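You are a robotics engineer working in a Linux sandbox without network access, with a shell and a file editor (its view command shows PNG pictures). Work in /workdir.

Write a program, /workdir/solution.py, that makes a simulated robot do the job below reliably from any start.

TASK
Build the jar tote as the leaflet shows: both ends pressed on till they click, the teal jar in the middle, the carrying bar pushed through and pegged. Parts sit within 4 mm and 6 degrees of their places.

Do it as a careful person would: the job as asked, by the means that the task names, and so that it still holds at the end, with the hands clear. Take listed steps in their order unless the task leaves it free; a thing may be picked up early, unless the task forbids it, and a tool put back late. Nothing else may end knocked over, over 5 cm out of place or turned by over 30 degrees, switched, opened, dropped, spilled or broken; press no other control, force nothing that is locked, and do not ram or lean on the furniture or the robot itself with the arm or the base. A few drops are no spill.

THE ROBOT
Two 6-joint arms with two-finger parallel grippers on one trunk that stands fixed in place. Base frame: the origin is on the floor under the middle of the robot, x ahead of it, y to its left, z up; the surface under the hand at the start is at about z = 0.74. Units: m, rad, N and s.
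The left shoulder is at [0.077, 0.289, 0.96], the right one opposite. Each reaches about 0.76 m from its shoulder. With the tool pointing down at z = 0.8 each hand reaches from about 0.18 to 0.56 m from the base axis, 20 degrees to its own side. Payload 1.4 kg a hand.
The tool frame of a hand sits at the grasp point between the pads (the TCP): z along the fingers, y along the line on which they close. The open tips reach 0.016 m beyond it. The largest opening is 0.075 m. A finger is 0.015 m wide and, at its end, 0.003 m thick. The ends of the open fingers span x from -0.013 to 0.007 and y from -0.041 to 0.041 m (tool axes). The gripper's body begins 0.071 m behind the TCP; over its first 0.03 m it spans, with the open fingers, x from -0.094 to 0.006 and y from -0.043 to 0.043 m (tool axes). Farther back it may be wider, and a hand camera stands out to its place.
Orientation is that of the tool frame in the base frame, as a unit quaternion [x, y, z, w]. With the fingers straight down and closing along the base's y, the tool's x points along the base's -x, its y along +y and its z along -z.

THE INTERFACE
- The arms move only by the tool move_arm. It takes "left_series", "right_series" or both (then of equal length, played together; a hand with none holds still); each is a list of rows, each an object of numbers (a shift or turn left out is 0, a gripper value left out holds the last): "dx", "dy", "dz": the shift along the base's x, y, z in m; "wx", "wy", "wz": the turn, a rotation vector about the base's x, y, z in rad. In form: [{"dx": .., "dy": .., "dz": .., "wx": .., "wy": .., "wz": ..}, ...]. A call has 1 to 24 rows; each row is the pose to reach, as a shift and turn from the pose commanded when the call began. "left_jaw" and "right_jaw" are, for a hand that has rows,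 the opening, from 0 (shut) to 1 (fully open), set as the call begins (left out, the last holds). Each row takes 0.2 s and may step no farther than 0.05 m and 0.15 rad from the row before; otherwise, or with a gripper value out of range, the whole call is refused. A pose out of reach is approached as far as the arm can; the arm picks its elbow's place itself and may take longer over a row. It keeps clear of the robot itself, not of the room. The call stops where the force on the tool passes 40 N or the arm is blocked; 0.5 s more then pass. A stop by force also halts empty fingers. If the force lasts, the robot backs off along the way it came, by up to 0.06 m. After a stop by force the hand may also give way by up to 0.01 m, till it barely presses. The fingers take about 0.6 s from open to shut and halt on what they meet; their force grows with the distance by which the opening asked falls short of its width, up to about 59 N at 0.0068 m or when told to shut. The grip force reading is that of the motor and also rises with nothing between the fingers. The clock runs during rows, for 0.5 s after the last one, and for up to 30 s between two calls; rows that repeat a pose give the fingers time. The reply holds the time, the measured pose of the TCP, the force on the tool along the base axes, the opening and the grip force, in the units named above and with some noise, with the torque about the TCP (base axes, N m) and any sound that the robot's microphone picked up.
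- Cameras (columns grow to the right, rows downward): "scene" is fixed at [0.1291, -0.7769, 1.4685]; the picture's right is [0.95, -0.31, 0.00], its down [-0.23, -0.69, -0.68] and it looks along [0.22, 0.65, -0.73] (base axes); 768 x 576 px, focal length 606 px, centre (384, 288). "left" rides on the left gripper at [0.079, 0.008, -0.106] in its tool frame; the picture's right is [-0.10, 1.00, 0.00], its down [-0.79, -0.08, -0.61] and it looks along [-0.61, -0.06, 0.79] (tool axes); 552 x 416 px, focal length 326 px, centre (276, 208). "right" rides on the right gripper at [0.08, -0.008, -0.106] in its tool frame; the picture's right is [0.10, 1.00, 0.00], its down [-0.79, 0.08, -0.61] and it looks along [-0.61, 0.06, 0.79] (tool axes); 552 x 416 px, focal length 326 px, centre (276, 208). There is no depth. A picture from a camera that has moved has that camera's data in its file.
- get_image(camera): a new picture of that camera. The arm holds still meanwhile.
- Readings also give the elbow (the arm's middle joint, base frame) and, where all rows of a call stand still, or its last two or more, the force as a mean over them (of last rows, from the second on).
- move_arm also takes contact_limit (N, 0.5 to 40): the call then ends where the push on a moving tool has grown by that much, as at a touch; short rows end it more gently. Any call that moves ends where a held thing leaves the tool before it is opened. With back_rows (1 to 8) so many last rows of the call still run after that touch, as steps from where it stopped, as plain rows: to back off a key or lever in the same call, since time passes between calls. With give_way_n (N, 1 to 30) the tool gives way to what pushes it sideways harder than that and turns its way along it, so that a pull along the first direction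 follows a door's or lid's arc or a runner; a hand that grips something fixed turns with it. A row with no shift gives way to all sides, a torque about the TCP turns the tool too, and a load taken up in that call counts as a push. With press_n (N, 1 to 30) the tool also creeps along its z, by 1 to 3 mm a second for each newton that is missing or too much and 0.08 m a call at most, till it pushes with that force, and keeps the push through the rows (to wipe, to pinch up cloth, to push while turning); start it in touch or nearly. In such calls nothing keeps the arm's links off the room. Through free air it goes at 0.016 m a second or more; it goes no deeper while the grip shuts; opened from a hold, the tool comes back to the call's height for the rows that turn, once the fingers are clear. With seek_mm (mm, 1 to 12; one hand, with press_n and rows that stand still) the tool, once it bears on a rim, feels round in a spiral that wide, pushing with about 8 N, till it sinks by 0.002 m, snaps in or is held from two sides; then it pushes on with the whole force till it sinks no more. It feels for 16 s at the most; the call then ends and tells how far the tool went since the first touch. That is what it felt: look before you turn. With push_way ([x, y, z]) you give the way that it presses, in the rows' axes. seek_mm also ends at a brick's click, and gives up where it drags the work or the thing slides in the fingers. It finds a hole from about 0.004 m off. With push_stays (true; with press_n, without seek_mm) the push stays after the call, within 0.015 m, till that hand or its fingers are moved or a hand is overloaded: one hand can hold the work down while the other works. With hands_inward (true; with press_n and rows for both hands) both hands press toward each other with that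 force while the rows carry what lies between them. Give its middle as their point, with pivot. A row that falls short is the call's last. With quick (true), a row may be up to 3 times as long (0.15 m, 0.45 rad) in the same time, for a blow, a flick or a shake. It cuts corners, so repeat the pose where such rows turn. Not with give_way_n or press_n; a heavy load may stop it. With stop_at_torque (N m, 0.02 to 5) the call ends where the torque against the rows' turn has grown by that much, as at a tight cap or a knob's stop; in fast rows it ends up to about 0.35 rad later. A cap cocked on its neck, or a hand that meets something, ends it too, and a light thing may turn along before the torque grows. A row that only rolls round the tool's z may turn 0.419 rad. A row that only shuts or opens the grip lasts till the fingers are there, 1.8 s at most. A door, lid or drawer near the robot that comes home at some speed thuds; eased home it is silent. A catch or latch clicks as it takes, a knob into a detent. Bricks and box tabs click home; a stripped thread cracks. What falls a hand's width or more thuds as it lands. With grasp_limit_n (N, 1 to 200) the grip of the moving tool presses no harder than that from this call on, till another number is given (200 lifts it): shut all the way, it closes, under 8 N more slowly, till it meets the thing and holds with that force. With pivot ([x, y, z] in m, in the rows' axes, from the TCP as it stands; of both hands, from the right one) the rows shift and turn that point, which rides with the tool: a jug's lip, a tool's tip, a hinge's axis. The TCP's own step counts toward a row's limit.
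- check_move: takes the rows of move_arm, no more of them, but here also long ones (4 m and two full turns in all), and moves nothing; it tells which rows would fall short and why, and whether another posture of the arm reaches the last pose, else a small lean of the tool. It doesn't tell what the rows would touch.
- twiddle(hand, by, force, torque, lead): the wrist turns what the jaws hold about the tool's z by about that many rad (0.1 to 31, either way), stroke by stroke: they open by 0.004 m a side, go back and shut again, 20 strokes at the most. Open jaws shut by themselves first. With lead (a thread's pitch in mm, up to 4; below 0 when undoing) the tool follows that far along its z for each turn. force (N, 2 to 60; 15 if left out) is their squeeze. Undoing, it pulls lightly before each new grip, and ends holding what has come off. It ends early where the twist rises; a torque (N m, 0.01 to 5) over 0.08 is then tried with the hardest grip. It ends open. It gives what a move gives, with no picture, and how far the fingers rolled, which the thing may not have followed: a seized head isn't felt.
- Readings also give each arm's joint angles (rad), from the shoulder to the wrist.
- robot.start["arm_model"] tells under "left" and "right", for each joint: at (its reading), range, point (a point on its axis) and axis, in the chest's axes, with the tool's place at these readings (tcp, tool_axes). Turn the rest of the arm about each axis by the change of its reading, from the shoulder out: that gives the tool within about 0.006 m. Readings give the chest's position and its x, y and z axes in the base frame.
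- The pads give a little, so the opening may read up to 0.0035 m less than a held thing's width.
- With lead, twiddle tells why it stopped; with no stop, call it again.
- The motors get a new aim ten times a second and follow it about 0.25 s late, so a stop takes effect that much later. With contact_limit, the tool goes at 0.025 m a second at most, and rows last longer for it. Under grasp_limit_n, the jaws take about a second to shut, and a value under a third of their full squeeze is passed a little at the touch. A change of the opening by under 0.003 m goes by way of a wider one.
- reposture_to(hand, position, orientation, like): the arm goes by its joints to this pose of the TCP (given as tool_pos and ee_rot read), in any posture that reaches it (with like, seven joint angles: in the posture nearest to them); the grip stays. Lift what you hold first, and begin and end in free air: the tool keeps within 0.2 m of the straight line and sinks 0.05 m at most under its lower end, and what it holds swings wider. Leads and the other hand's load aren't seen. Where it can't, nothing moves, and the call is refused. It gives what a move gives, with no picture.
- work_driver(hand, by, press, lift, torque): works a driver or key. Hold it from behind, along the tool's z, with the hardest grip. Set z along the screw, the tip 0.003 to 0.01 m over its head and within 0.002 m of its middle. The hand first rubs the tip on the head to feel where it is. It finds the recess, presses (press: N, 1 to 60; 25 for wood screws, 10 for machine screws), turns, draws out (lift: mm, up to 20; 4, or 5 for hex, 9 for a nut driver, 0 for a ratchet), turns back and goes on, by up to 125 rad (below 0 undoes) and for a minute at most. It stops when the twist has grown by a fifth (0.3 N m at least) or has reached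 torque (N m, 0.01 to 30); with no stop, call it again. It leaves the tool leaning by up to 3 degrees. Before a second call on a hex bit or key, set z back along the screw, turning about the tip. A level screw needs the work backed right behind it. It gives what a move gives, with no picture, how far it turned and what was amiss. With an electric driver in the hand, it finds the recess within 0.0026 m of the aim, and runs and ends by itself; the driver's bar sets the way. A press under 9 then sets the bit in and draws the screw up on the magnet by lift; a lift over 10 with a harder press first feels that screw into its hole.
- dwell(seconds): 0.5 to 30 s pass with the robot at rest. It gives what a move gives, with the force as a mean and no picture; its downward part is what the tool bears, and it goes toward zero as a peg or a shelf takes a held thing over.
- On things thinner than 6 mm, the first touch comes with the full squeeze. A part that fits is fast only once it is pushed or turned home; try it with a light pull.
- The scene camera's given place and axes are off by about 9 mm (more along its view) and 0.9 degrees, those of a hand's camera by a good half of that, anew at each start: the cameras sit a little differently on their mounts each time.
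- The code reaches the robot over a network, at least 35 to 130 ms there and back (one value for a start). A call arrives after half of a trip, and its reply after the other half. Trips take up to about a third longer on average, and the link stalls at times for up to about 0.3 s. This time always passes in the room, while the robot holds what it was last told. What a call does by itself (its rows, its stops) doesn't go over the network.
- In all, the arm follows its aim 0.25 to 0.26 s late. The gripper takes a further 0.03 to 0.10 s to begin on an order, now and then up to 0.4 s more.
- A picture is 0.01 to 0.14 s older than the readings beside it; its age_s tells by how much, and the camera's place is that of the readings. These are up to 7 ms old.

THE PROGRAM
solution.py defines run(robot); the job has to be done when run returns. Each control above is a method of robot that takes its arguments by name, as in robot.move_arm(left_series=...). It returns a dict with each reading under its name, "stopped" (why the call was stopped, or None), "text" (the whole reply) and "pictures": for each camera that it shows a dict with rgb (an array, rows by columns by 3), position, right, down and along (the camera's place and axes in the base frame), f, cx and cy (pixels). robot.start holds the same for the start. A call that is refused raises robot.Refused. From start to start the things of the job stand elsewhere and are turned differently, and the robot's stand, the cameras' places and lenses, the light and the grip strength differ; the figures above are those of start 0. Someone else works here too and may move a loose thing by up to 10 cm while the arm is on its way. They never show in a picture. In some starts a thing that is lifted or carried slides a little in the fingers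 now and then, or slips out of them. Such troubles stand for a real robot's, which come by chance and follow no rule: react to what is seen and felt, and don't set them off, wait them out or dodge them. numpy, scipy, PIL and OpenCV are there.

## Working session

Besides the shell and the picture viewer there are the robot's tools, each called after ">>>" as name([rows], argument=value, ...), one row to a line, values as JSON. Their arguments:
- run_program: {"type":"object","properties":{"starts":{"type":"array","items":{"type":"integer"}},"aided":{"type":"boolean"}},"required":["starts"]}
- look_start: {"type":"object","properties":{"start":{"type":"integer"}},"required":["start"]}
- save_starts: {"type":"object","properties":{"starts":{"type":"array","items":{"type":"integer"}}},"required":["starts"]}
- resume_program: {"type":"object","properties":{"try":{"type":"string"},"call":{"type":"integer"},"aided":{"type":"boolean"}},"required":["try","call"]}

Start 0 reads:
time: 0.0
left_tool_pos: [0.312, 0.1157, 0.9584]
left_ee_rot: [0.002, 1.0, -0.005, 0.001]
left_force: [0.3, 0.5, -0.4]
left_wrist_torque: [0.02, -0.01, 0.03]
left_grip_width: 0.0749
left_grasp_force: 0.0
left_joint angles: [0.553, 0.29, 0.0, 1.578, 1.267, 1.562, 0.55]
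left_elbow: [0.1403, 0.2503, 1.2142]
right_tool_pos: [0.3172, -0.1024, 0.9584]
right_ee_rot: [-0.002, 1.0, 0.004, 0.001]
right_force: [0.3, -1.7, -0.6]
right_wrist_torque: [0.03, 0.0, 0.0]
right_grip_width: 0.0747
right_grasp_force: 0.0
right_joint angles: [0.579, 0.335, 0.0, 1.517, 1.283, 1.566, 0.576]
right_elbow: [0.1483, -0.2437, 1.211]
chest position: [-0.0, 0.0001, 0.96]
chest axes: [[1.0, 0.0, 0.0], [0.0, 1.0, 0.0], [0.0, 0.0, 1.0]]
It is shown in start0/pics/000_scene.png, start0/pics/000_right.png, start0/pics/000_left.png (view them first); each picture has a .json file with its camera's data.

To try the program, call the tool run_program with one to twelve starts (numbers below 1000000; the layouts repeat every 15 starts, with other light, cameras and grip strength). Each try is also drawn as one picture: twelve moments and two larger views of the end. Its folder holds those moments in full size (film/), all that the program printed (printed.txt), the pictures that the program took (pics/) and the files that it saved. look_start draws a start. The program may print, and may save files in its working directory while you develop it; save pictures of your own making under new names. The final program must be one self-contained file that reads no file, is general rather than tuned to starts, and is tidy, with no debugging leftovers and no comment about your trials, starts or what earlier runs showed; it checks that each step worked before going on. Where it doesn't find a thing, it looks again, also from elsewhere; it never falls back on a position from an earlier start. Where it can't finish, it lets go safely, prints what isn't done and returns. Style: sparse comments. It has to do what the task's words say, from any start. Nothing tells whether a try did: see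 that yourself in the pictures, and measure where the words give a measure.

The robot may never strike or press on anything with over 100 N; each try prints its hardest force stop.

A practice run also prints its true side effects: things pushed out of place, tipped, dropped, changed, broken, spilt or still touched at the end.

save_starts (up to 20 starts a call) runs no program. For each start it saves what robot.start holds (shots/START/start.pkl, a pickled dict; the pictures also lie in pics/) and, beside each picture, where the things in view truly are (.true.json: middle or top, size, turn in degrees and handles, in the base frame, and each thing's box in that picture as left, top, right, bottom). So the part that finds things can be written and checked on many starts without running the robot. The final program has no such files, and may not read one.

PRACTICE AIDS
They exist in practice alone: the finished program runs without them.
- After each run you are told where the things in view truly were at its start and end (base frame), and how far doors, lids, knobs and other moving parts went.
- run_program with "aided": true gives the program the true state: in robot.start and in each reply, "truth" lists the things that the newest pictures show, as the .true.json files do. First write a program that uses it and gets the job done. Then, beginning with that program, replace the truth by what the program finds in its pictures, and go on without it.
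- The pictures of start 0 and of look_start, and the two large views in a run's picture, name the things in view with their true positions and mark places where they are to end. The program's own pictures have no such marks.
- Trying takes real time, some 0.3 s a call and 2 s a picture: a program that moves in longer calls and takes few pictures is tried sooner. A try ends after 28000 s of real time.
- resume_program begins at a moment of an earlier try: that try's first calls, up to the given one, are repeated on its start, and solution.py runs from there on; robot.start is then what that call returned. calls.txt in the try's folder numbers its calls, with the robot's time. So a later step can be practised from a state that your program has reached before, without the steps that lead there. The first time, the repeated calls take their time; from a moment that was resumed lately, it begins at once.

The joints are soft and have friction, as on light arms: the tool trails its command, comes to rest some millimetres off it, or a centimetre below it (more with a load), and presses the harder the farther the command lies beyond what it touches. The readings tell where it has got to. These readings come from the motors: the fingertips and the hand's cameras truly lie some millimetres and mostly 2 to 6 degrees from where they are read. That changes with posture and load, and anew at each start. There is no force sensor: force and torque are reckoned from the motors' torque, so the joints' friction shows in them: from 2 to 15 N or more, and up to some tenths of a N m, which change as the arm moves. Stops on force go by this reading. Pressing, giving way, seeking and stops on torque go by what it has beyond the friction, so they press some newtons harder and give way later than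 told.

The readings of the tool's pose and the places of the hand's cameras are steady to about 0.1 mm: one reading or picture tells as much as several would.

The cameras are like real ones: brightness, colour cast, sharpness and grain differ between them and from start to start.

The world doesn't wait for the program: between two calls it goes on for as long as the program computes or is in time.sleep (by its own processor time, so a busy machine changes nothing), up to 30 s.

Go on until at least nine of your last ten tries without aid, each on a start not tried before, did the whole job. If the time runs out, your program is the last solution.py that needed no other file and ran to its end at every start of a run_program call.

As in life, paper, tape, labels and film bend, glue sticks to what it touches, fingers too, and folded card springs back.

```bash
cd /workdir; ls -laR . | head -50; cat start0/pics/*.json; nproc; free -g; python3 -c "import cv2, scipy, numpy; print(cv2.__version__, scipy.__version__, numpy.__version__)"; python3 --version; pip list 2>/dev/null
```

```text
.:
total 16
drwxr-xr-x  4 agent agent 4096 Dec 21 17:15 .
drwxr-xr-x 22 root  root  4096 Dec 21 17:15 ..
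drwxr-xr-x  2 agent agent 4096 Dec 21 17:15 pics
drwxr-xr-x  3 agent agent 4096 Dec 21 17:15 start0

./pics:
total 8
drwxr-xr-x 2 agent agent 4096 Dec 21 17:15 .
drwxr-xr-x 4 agent agent 4096 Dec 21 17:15 ..

./start0:
total 12
drwxr-xr-x 3 agent agent 4096 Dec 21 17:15 .
drwxr-xr-x 4 agent agent 4096 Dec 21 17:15 ..
drwxr-xr-x 2 agent agent 4096 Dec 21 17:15 pics

./start0/pics:
total 1160
drwxr-xr-x 2 agent agent   4096 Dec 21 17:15 .
drwxr-xr-x 3 agent agent   4096 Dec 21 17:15 ..
-rw-r--r-- 1 agent agent    200 Jan  1  1970 000_left.json
-rw-r--r-- 1 agent agent 274330 Jan  1  1970 000_left.png
-rw-r--r-- 1 agent agent    196 Jan  1  1970 000_right.json
-rw-r--r-- 1 agent agent 299606 Jan  1  1970 000_right.png
-rw-r--r-- 1 agent agent    198 Jan  1  1970 000_scene.json
-rw-r--r-- 1 agent agent 587999 Jan  1  1970 000_scene.png
{"position": [0.2322, 0.1246, 1.0644], "right": [0.1016, 0.9948, -0.0107], "down": [0.7857, -0.0737, 0.6141], "along": [0.6101, -0.0709, -0.7891], "f": 325.5, "cx": 276.0, "cy": 208.0, "age_s": 0.026}{"position": [0.2385, -0.111, 1.0658], "right": [-0.0998, 0.995, 0.0077], "down": [0.7852, 0.0741, 0.6147], "along": [0.611, 0.0675, -0.7887], "f": 325.5, "cx": 276.0, "cy": 208.0, "age_s": 0.036}{"position": [0.1291, -0.7769, 1.4685], "right": [0.9493, -0.3144, 0.0], "down": [-0.2291, -0.6918, -0.6848], "along": [0.2153, 0.6501, -0.7287], "f": 606.2, "cx": 384.0, "cy": 288.0, "age_s": 0.07}2
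               total        used        free      shared  buff/cache   available
Mem:               3           0           3           0           0           3
Swap:              0           0           0
4.12.0 1.16.1 2.3.5
Python 3.13.15
```

View /workdir/start0/pics/000_scene.png

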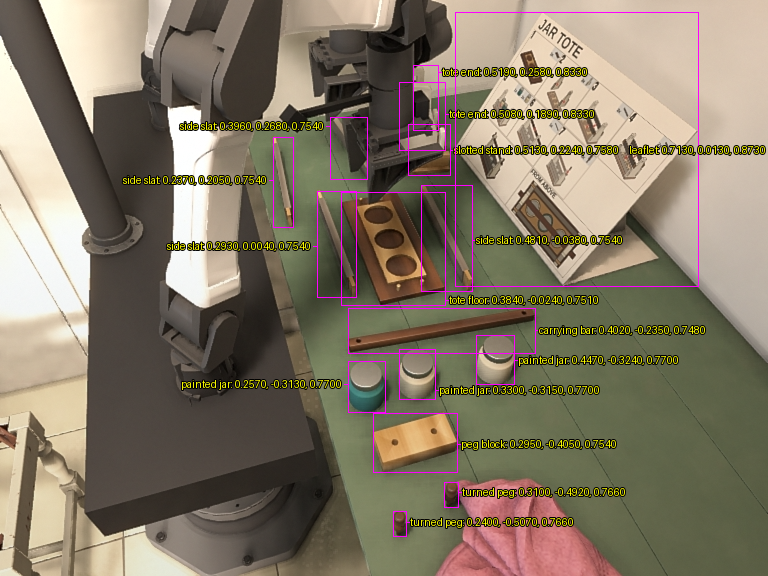

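View /workdir/start0/pics/000_right.png

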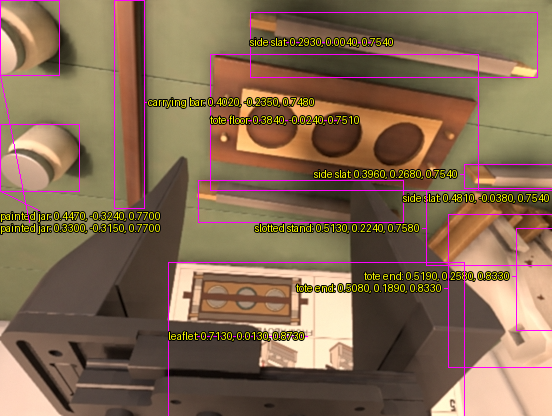

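View /workdir/start0/pics/000_left.png

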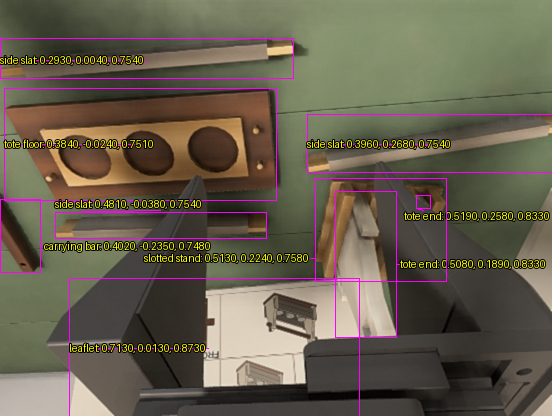

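>>> save_starts(starts=[0,1,2,3,4,5,6,7,8,9,10,11,12,13,14])

```text
shots/0: start.pkl, pics/000_scene.true.json, pics/000_right.true.json, pics/000_left.true.json
shots/1: start.pkl, pics/000_scene.true.json, pics/000_right.true.json, pics/000_left.true.json
shots/2: start.pkl, pics/000_scene.true.json, pics/000_right.true.json, pics/000_left.true.json
shots/3: start.pkl, pics/000_scene.true.json, pics/000_right.true.json, pics/000_left.true.json
shots/4: start.pkl, pics/000_scene.true.json, pics/000_right.true.json, pics/000_left.true.json
shots/5: start.pkl, pics/000_scene.true.json, pics/000_right.true.json, pics/000_left.true.json
shots/6: start.pkl, pics/000_scene.true.json, pics/000_right.true.json, pics/000_left.true.json
shots/7: start.pkl, pics/000_scene.true.json, pics/000_right.true.json, pics/000_left.true.json
shots/8: start.pkl, pics/000_scene.true.json, pics/000_right.true.json, pics/000_left.true.json
shots/9: start.pkl, pics/000_scene.true.json, pics/000_right.true.json, pics/000_left.true.json
shots/10: start.pkl, pics/000_scene.true.json, pics/000_right.true.json, pics/000_left.true.json
shots/11: start.pkl, pics/000_scene.true.json, pics/000_right.true.json, pics/000_left.true.json
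shots/12: start.pkl, pics/000_scene.true.json, pics/000_right.true.json, pics/000_left.true.json
shots/13: start.pkl, pics/000_scene.true.json, pics/000_right.true.json, pics/000_left.true.json
shots/14: start.pkl, pics/000_scene.true.json, pics/000_right.true.json, pics/000_left.true.json
```

>>> look_start(start=1)

```text
time: 0.0
left_tool_pos: [0.3162, 0.1098, 0.9903]
left_ee_rot: [0.001, 1.0, 0.0, 0.004]
left_force: [0.1, -0.5, -1.2]
left_wrist_torque: [0.02, 0.01, 0.01]
left_grip_width: 0.0752
left_grasp_force: 0.0
left_joint angles: [0.567, 0.318, 0.0, 1.414, 1.403, 1.574, 0.565]
left_elbow: [0.1462, 0.2448, 1.2129]
right_tool_pos: [0.2571, -0.4667, 0.9996]
right_ee_rot: [0.001, 1.0, -0.008, 0.0]
right_force: [-1.4, -0.3, 0.3]
right_wrist_torque: [0.0, -0.04, 0.01]
right_grip_width: 0.0751
right_grasp_force: 0.0
right_joint angles: [-0.597, 0.073, 0.0, 1.672, 1.388, 1.585, -0.595]
right_elbow: [0.092, -0.3193, 1.2228]
chest position: [-0.0001, -0.0, 0.9599]
chest axes: [[1.0, 0.0, 0.0], [0.0, 1.0, 0.0], [0.0, 0.0, 1.0]]
pictures: runs/002_start1/pics/000_scene.png, runs/002_start1/pics/000_right.png, runs/002_start1/pics/000_left.png
```

```bash
cd /workdir; ls shots/0 shots/0/pics; cat shots/0/pics/000_scene.true.json; python3 -c "
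import pickle
d=pickle.load(open('shots/0/start.pkl','rb'))
for k,v in d.items():
    if k=='pictures':
        for c,p in v.items(): print(c,{a:(b if a!='rgb' else b.shape) for a,b in p.items()})
    else: print(k,':',v)
"
```

```text
shots/0:
pics
start.pkl

shots/0/pics:
000_left.json
000_left.png
000_left.true.json
000_right.json
000_right.png
000_right.true.json
000_scene.json
000_scene.png
000_scene.true.json
{"time_s": 0.0, "things": [{"name": "tote floor", "centre": [0.384, -0.024, 0.751], "size": [0.26, 0.11, 0.023], "yaw": -91.0, "tilt": 0, "foot_top_z": [0.74, 0.763], "box": [341, 192, 445, 305]}, {"name": "turned peg", "centre": [0.24, -0.507, 0.766], "size": [0.014, 0.014, 0.053], "yaw": 113.0, "tilt": 0, "foot_top_z": [0.74, 0.793], "box": [393, 511, 406, 536]}, {"name": "turned peg", "centre": [0.31, -0.492, 0.766], "size": [0.014, 0.014, 0.053], "yaw": 152.0, "tilt": 0, "foot_top_z": [0.74, 0.793], "box": [444, 482, 458, 507]}, {"name": "side slat", "centre": [0.481, -0.038, 0.754], "size": [0.254, 0.012, 0.028], "yaw": -93.0, "tilt": 0, "foot_top_z": [0.74, 0.768], "box": [421, 185, 472, 291]}, {"name": "side slat", "centre": [0.293, 0.004, 0.754], "size": [0.254, 0.012, 0.028], "yaw": -90.0, "tilt": 0, "foot_top_z": [0.74, 0.768], "box": [317, 191, 356, 297]}, {"name": "side slat", "centre": [0.237, 0.205, 0.754], "size": [0.254, 0.012, 0.028], "yaw": -94.0, "tilt": 0, "foot_top_z": [0.74, 0.768], "box": [273, 137, 293, 227]}, {"name": "side slat", "centre": [0.396, 0.268, 0.754], "size": [0.254, 0.012, 0.028], "yaw": 96.0, "tilt": 0, "foot_top_z": [0.74, 0.768], "box": [330, 117, 367, 179]}, {"name": "painted jar", "centre": [0.447, -0.324, 0.77], "size": [0.05, 0.05, 0.06], "yaw": -41.0, "tilt": 0, "foot_top_z": [0.74, 0.8], "box": [476, 335, 514, 384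]}, {"name": "painted jar", "centre": [0.257, -0.313, 0.77], "size": [0.05, 0.05, 0.06], "yaw": 3.0, "tilt": 0, "foot_top_z": [0.74, 0.8], "box": [348, 361, 385, 412]}, {"name": "painted jar", "centre": [0.33, -0.315, 0.77], "size": [0.05, 0.05, 0.06], "yaw": -101.0, "tilt": 0, "foot_top_z": [0.74, 0.8], "box": [399, 349, 435, 399]}, {"name": "carrying bar", "centre": [0.402, -0.235, 0.748], "size": [0.294, 0.016, 0.016], "yaw": -5.0, "tilt": 0, "foot_top_z": [0.74, 0.756], "box": [348, 308, 535, 353]}, {"name": "tote end", "centre": [0.519, 0.258, 0.833], "size": [0.016, 0.11, 0.171], "yaw": -99.0, "tilt": 0, "foot_top_z": [0.748, 0.919], "box": [413, 65, 438, 130]}, {"name": "tote end", "centre": [0.508, 0.189, 0.833], "size": [0.016, 0.11, 0.171], "yaw": -99.0, "tilt": 0, "foot_top_z": [0.748, 0.919], "box": [399, 82, 445, 150]}, {"name": "slotted stand", "centre": [0.513, 0.224, 0.758], "size": [0.13, 0.13, 0.036], "yaw": -99.0, "tilt": 0, "foot_top_z": [0.74, 0.776], "box": [408, 124, 450, 175]}, {"name": "peg block", "centre": [0.295, -0.405, 0.754], "size": [0.045, 0.1, 0.028], "yaw": -90.0, "tilt": 0, "foot_top_z": [0.74, 0.768], "box": [373, 413, 457, 472]}, {"name": "leaflet", "centre": [0.713, 0.013, 0.873], "size": [0.42, 0.193, 0.265], "yaw": -87.0, "tilt": 0, "foot_top_z": [0.74, 1.005], "box": [455, 12, 698, 286]}]}stopped : None
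text : time: 0.0
left_tool_pos: [0.312, 0.1157, 0.9584]
left_ee_rot: [0.002, 1.0, -0.005, 0.001]
left_force: [0.3, 0.5, -0.4]
left_wrist_torque: [0.02, -0.01, 0.03]
left_grip_width: 0.0749
left_grasp_force: 0.0
left_joint angles: [0.553, 0.29, 0.0, 1.578, 1.267, 1.562, 0.55]
left_elbow: [0.1403, 0.2503, 1.2142]
right_tool_pos: [0.3172, -0.1024, 0.9584]
right_ee_rot: [-0.002, 1.0, 0.004, 0.001]
right_force: [0.3, -1.7, -0.6]
right_wrist_torque: [0.03, 0.0, 0.0]
right_grip_width: 0.0747
right_grasp_force: 0.0
right_joint angles: [0.579, 0.335, 0.0, 1.517, 1.283, 1.566, 0.576]
right_elbow: [0.1483, -0.2437, 1.211]
chest position: [-0.0, 0.0001, 0.96]
chest axes: [[1.0, 0.0, 0.0], [0.0, 1.0, 0.0], [0.0, 0.0, 1.0]]
time : 0.0
left_tool_pos : [0.312, 0.1157, 0.9584]
left_ee_rot : [0.002, 1.0, -0.005, 0.001]
left_force : [0.3, 0.5, -0.4]
left_wrist_torque : [0.02, -0.01, 0.03]
left_grip_width : 0.0749
left_grasp_force : 0.0
left_joint angles : [0.553, 0.29, 0.0, 1.578, 1.267, 1.562, 0.55]
left_elbow : [0.1403, 0.2503, 1.2142]
right_tool_pos : [0.3172, -0.1024, 0.9584]
right_ee_rot : [-0.002, 1.0, 0.004, 0.001]
right_force : [0.3, -1.7, -0.6]
right_wrist_torque : [0.03, 0.0, 0.0]
right_grip_width : 0.0747
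right_grasp_force : 0.0
right_joint angles : [0.579, 0.335, 0.0, 1.517, 1.283, 1.566, 0.576]
right_elbow : [0.1483, -0.2437, 1.211]
chest position : [-0.0, 0.0001, 0.96]
chest axes : [[1.0, 0.0, 0.0], [0.0, 1.0, 0.0], [0.0, 0.0, 1.0]]
scene {'position': array([ 0.1291, -0.7769,  1.4685]), 'right': array([ 0.9493, -0.3144,  0.    ]), 'down': array([-0.2291, -0.6918, -0.6848]), 'along': array([ 0.2153,  0.6501, -0.7287]), 'f': 606.2, 'cx': 384.0, 'cy': 288.0, 'age_s': 0.07, 'rgb': (576, 768, 3)}
right {'position': array([ 0.2385, -0.111 ,  1.0658]), 'right': array([-0.0998,  0.995 ,  0.0077]), 'down': array([0.7852, 0.0741, 0.6147]), 'along': array([ 0.611 ,  0.0675, -0.7887]), 'f': 325.5, 'cx': 276.0, 'cy': 208.0, 'age_s': 0.036, 'rgb': (416, 552, 3)}
left {'position': array([0.2322, 0.1246, 1.0644]), 'right': array([ 0.1016,  0.9948, -0.0107]), 'down': array([ 0.7857, -0.0737,  0.6141]), 'along': array([ 0.6101, -0.0709, -0.7891]), 'f': 325.5, 'cx': 276.0, 'cy': 208.0, 'age_s': 0.026, 'rgb': (416, 552, 3)}
arm_model : {'left': {'at': [0.55344, 0.2892, 0.0, 1.57795, 1.26728, 1.56224, 0.5503], 'range': [[-2.58309, 3.01942], [-1.53589, 2.05949], [0.0, 0.0], [0.03491, 3.05433], [-1.53589, 1.53589], [0.03491, 3.10669], [-2.05949, 2.05949]], 'point': [[0.06, 0.3, -0.0409], [0.077, 0.2895, 0.0], [0.077, 0.2895, 0.0], [0.141, 0.2499, 0.253], [0.3553, 0.1176, 0.2389], [0.3894, 0.0965, 0.1652], [0.3558, 0.1169, 0.1296]], 'axis': [[0.0, 0.0, -1.0], [0.5255, 0.8508, 0.0], [0.0, 0.0, 0.0], [0.5255, 0.8508, 0.0], [0.5255, 0.8508, 0.0], [0.8507, -0.5255, 0.0071], [-0.0015, 0.011, 0.9999]], 'slides': [False, False, False, False, False, False, False], 'tcp': [0.312, 0.1156, -0.0015], 'tool_axes': [[-1.0, 0.0032, -0.0016], [0.0032, 0.9999, -0.011], [0.0015, -0.011, -0.9999]]}, 'right': {'at':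 [0.57875, 0.3358, 0.0, 1.51634, 1.28317, 1.56539, 0.57544], 'range': [[-2.58309, 3.01942], [-1.53589, 2.05949], [0.0, 0.0], [0.03491, 3.05433], [-1.53589, 1.53589], [0.03491, 3.10669], [-2.05949, 2.05949]], 'point': [[0.06, -0.3, -0.0409], [0.0767, -0.289, 0.0], [0.0767, -0.289, 0.0], [0.1496, -0.2415, 0.2493], [0.3605, -0.1036, 0.2389], [0.394, -0.0818, 0.1651], [0.361, -0.1031, 0.1296]], 'axis': [[0.0, 0.0, 1.0], [-0.547, 0.8371, 0.0], [0.0, 0.0, 0.0], [-0.547, 0.8371, 0.0], [-0.547, 0.8371, 0.0], [-0.8371, -0.547, -0.0063], [0.0023, 0.008, -1.0]], 'slides': [False, False, False, False, False, False, False], 'tcp': [0.3173, -0.1022, -0.0015], 'tool_axes': [[-1.0, -0.0033, -0.0023], [-0.0033, 1.0, 0.008], [0.0023, 0.008, -1.0]]}}
```

View /workdir/runs/002_start1/pics/000_scene.png

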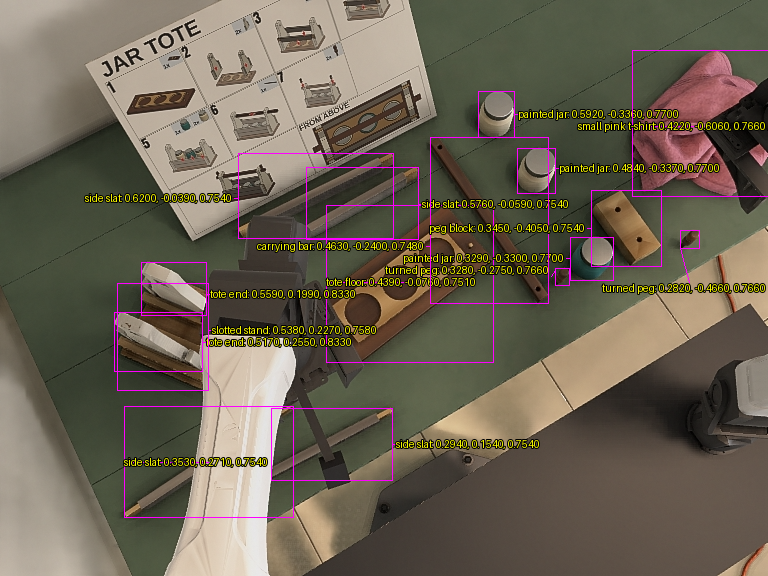

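```bash
cd /workdir; mkdir -p dev; cat > dev/mont.py <<'E'
import cv2,sys,numpy as np
def mont(files,out,cols=3,scale=1.0):
    ims=[cv2.imread(f) if isinstance(f,str) else f for f in files]
    h=max(i.shape[0] for i in ims); w=max(i.shape[1] for i in ims)
    rows=(len(ims)+cols-1)//cols
    M=np.zeros((rows*h,cols*w,3),np.uint8)
    for k,i in enumerate(ims):
        M[(k//cols)*h:(k//cols)*h+i.shape[0],(k%cols)*w:(k%cols)*w+i.shape[1]]=i
    if scale!=1: M=cv2.resize(M,None,fx=scale,fy=scale,interpolation=cv2.INTER_AREA if scale<1 else cv2.INTER_CUBIC)
    cv2.imwrite(out,M)
if __name__=='__main__':
    mont(sys.argv[4:],sys.argv[1],int(sys.argv[2]),float(sys.argv[3]))
E
python3 dev/mont.py dev/m1.png 3 0.85 shots/{0,1,2,3,4,5}/pics/000_scene.png
python3 dev/mont.py dev/m2.png 3 0.85 shots/{6,7,8,9,10,11,12,13,14}/pics/000_scene.png
for i in $(seq 0 14); do cat shots/$i/pics/000_scene.json; echo; done
```

```text
{"position": [0.1291, -0.7769, 1.4685], "right": [0.9493, -0.3144, 0.0], "down": [-0.2291, -0.6918, -0.6848], "along": [0.2153, 0.6501, -0.7287], "f": 606.2, "cx": 384.0, "cy": 288.0, "age_s": 0.07}
{"position": [0.1779, 0.0886, 1.7966], "right": [-0.5027, -0.8645, 0.0], "down": [-0.827, 0.4809, -0.2913], "along": [0.2518, -0.1464, -0.9566], "f": 757.4, "cx": 384.0, "cy": 288.0, "age_s": 0.065}
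{"position": [0.3004, -0.948, 1.0985], "right": [0.9935, -0.1134, 0.0], "down": [-0.0351, -0.3075, -0.9509], "along": [0.1079, 0.9447, -0.3095], "f": 723.3, "cx": 384.0, "cy": 288.0, "age_s": 0.127}
{"position": [0.0309, -1.1166, 1.5292], "right": [0.9201, -0.3917, 0.0], "down": [-0.2237, -0.5255, -0.8209], "along": [0.3216, 0.7553, -0.5711], "f": 791.3, "cx": 384.0, "cy": 288.0, "age_s": 0.065}
{"position": [0.2679, -0.5971, 1.4684], "right": [0.9738, -0.2274, 0.0], "down": [-0.1694, -0.7255, -0.667], "along": [0.1517, 0.6495, -0.745], "f": 629.6, "cx": 384.0, "cy": 288.0, "age_s": 0.042}
{"position": [0.1195, -0.6101, 1.3626], "right": [0.888, -0.4599, 0.0], "down": [-0.2879, -0.5558, -0.7799], "along": [0.3587, 0.6925, -0.6259], "f": 645.8, "cx": 384.0, "cy": 288.0, "age_s": 0.118}
{"position": [-0.1318, -1.3164, 1.7859], "right": [0.9154, -0.4025, 0.0], "down": [-0.237, -0.5391, -0.8082], "along": [0.3253, 0.7398, -0.5889], "f": 791.3, "cx": 384.0, "cy": 288.0, "age_s": 0.041}
{"position": [0.1593, -0.6086, 1.412], "right": [0.9033, -0.429, 0.0], "down": [-0.2987, -0.6289, -0.7178], "along": [0.3079, 0.6484, -0.6963], "f": 703.1, "cx": 384.0, "cy": 288.0, "age_s": 0.112}
{"position": [0.02, -0.6553, 1.9321], "right": [0.8437, -0.5369, 0.0], "down": [-0.4467, -0.702, -0.5547], "along": [0.2978, 0.468, -0.832], "f": 761.4, "cx": 384.0, "cy": 288.0, "age_s": 0.022}
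{"position": [0.0446, -1.0508, 1.6258], "right": [0.95, -0.3121, 0.0], "down": [-0.1978, -0.602, -0.7736], "along": [0.2415, 0.735, -0.6336], "f": 791.3, "cx": 384.0, "cy": 288.0, "age_s": 0.119}
{"position": [0.0131, -0.7046, 1.4129], "right": [0.8817, -0.4719, 0.0], "down": [-0.3231, -0.6037, -0.7288], "along": [0.3439, 0.6426, -0.6847], "f": 650.7, "cx": 384.0, "cy": 288.0, "age_s": 0.039}
{"position": [-0.1648, -1.0731, 2.0862], "right": [0.912, -0.4103, 0.0], "down": [-0.3062, -0.6806, -0.6656], "along": [0.2731, 0.607, -0.7463], "f": 791.3, "cx": 384.0, "cy": 288.0, "age_s": 0.03}
{"position": [-0.2442, -1.2919, 1.7486], "right": [0.9041, -0.4274, 0.0], "down": [-0.2395, -0.5066, -0.8283], "along": [0.354, 0.7488, -0.5603], "f": 791.3, "cx": 384.0, "cy": 288.0, "age_s": 0.095}
{"position": [0.14, -1.009, 1.5028], "right": [0.9563, -0.2922, 0.0], "down": [-0.1635, -0.5349, -0.829], "along": [0.2423, 0.7928, -0.5593], "f": 791.3, "cx": 384.0, "cy": 288.0, "age_s": 0.122}
{"position": [0.118, -0.957, 1.6563], "right": [0.9448, -0.3276, 0.0], "down": [-0.2161, -0.6231, -0.7517], "along": [0.2463, 0.7102, -0.6595], "f": 791.3, "cx": 384.0, "cy": 288.0, "age_s": 0.044}
```

View /workdir/dev/m1.png

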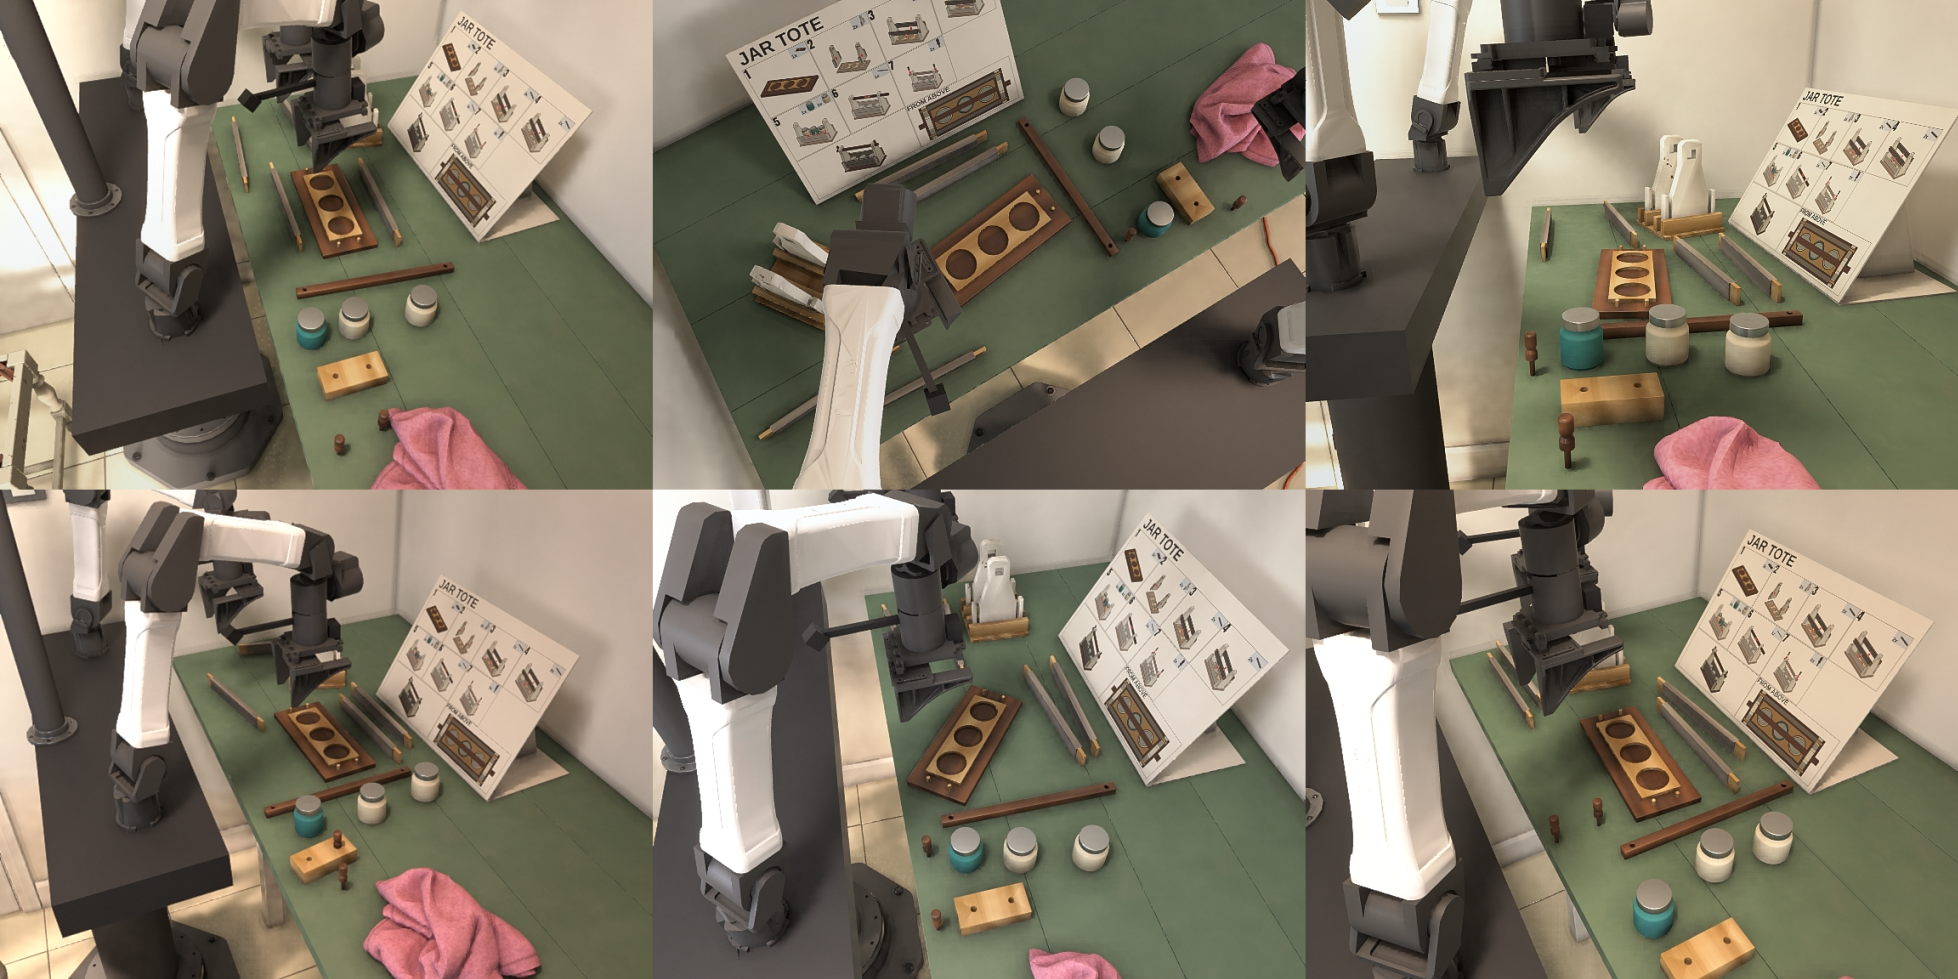

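View /workdir/dev/m2.png

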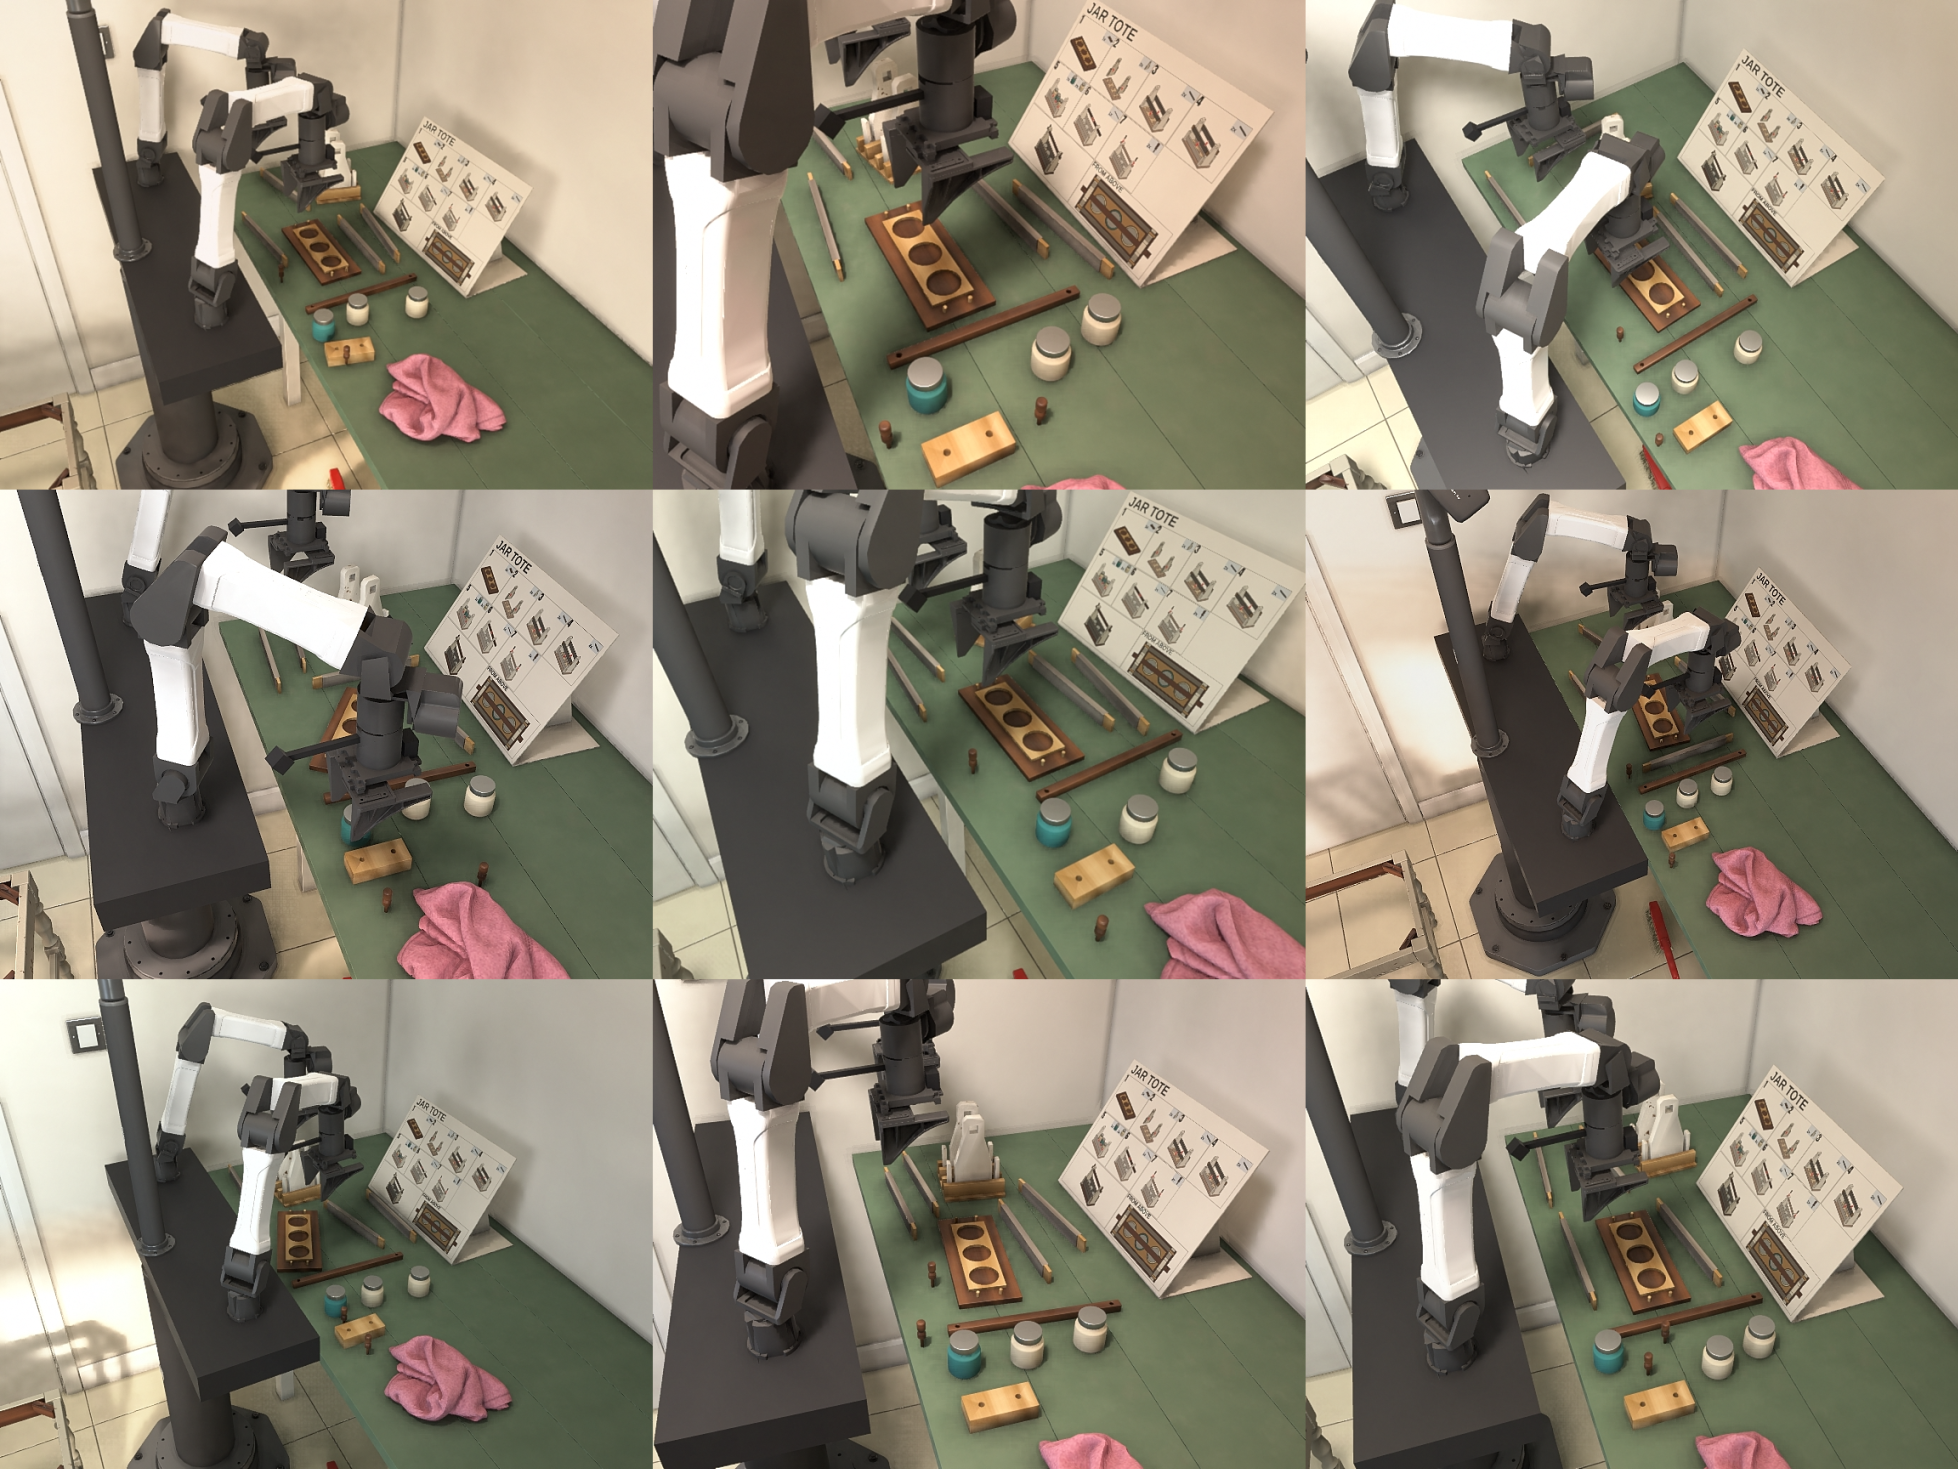

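```bash
cd /workdir; cat > dev/truth.py <<'E'
import json,glob,sys
def truth(s):
    out={}
    for c in ('scene','left','right'):
        for t in json.load(open(f'/workdir/shots/{s}/pics/000_{c}.true.json'))['things']:
            out[(t['name'],tuple(t['centre']))]=t
    return list(out.values())
if __name__=='__main__':
    for s in range(15):
        print('--- start',s)
        T=truth(s)
        names=sorted(set(t['name'] for t in T))
        for n in names:
            print('  %-14s'%n[:14],' '.join('(%.3f %.3f %.3f y%d%s)'%(*t['centre'],t['yaw'],' T%d'%t['tilt'] if t['tilt'] else '') for t in T if t['name']==n))
E
python3 dev/truth.py
```

```text
--- start 0
  carrying bar   (0.402 -0.235 0.748 y-5)
  leaflet        (0.713 0.013 0.873 y-87)
  painted jar    (0.447 -0.324 0.770 y-41) (0.257 -0.313 0.770 y3) (0.330 -0.315 0.770 y-101)
  peg block      (0.295 -0.405 0.754 y-90)
  side slat      (0.481 -0.038 0.754 y-93) (0.293 0.004 0.754 y-90) (0.237 0.205 0.754 y-94) (0.396 0.268 0.754 y96)
  slotted stand  (0.513 0.224 0.758 y-99)
  tote end       (0.519 0.258 0.833 y-99) (0.508 0.189 0.833 y-99)
  tote floor     (0.384 -0.024 0.751 y-91)
  turned peg     (0.240 -0.507 0.766 y113) (0.310 -0.492 0.766 y152)
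--- start 1
  carrying bar   (0.463 -0.240 0.748 y1)
  painted jar    (0.592 -0.336 0.770 y25) (0.329 -0.330 0.770 y2) (0.484 -0.337 0.770 y36)
  peg block      (0.345 -0.405 0.754 y-90)
  side slat      (0.576 -0.059 0.754 y-89) (0.620 -0.039 0.754 y-92) (0.294 0.154 0.754 y87) (0.353 0.271 0.754 y94)
  slotted stand  (0.538 0.227 0.758 y-53)Traceback (most recent call last):
  File "/workdir/dev/truth.py", line 14, in <module>
    print('  %-14s'%n[:14],' '.join('(%.3f %.3f %.3f y%d%s)'%(*t['centre'],t['yaw'],' T%d'%t['tilt'] if t['tilt'] else '') for t in T if t['name']==n))
                           ~~~~~~~~^^^^^^^^^^^^^^^^^^^^^^^^^^^^^^^^^^^^^^^^^^^^^^^^^^^^^^^^^^^^^^^^^^^^^^^^^^^^^^^^^^^^^^^^^^^^^^^^^^^^^^^^^^^^^^^^^^^
  File "/workdir/dev/truth.py", line 14, in <genexpr>
    print('  %-14s'%n[:14],' '.join('(%.3f %.3f %.3f y%d%s)'%(*t['centre'],t['yaw'],' T%d'%t['tilt'] if t['tilt'] else '') for t in T if t['name']==n))
                                                                           ~^^^^^^^
KeyError: 'yaw'
```

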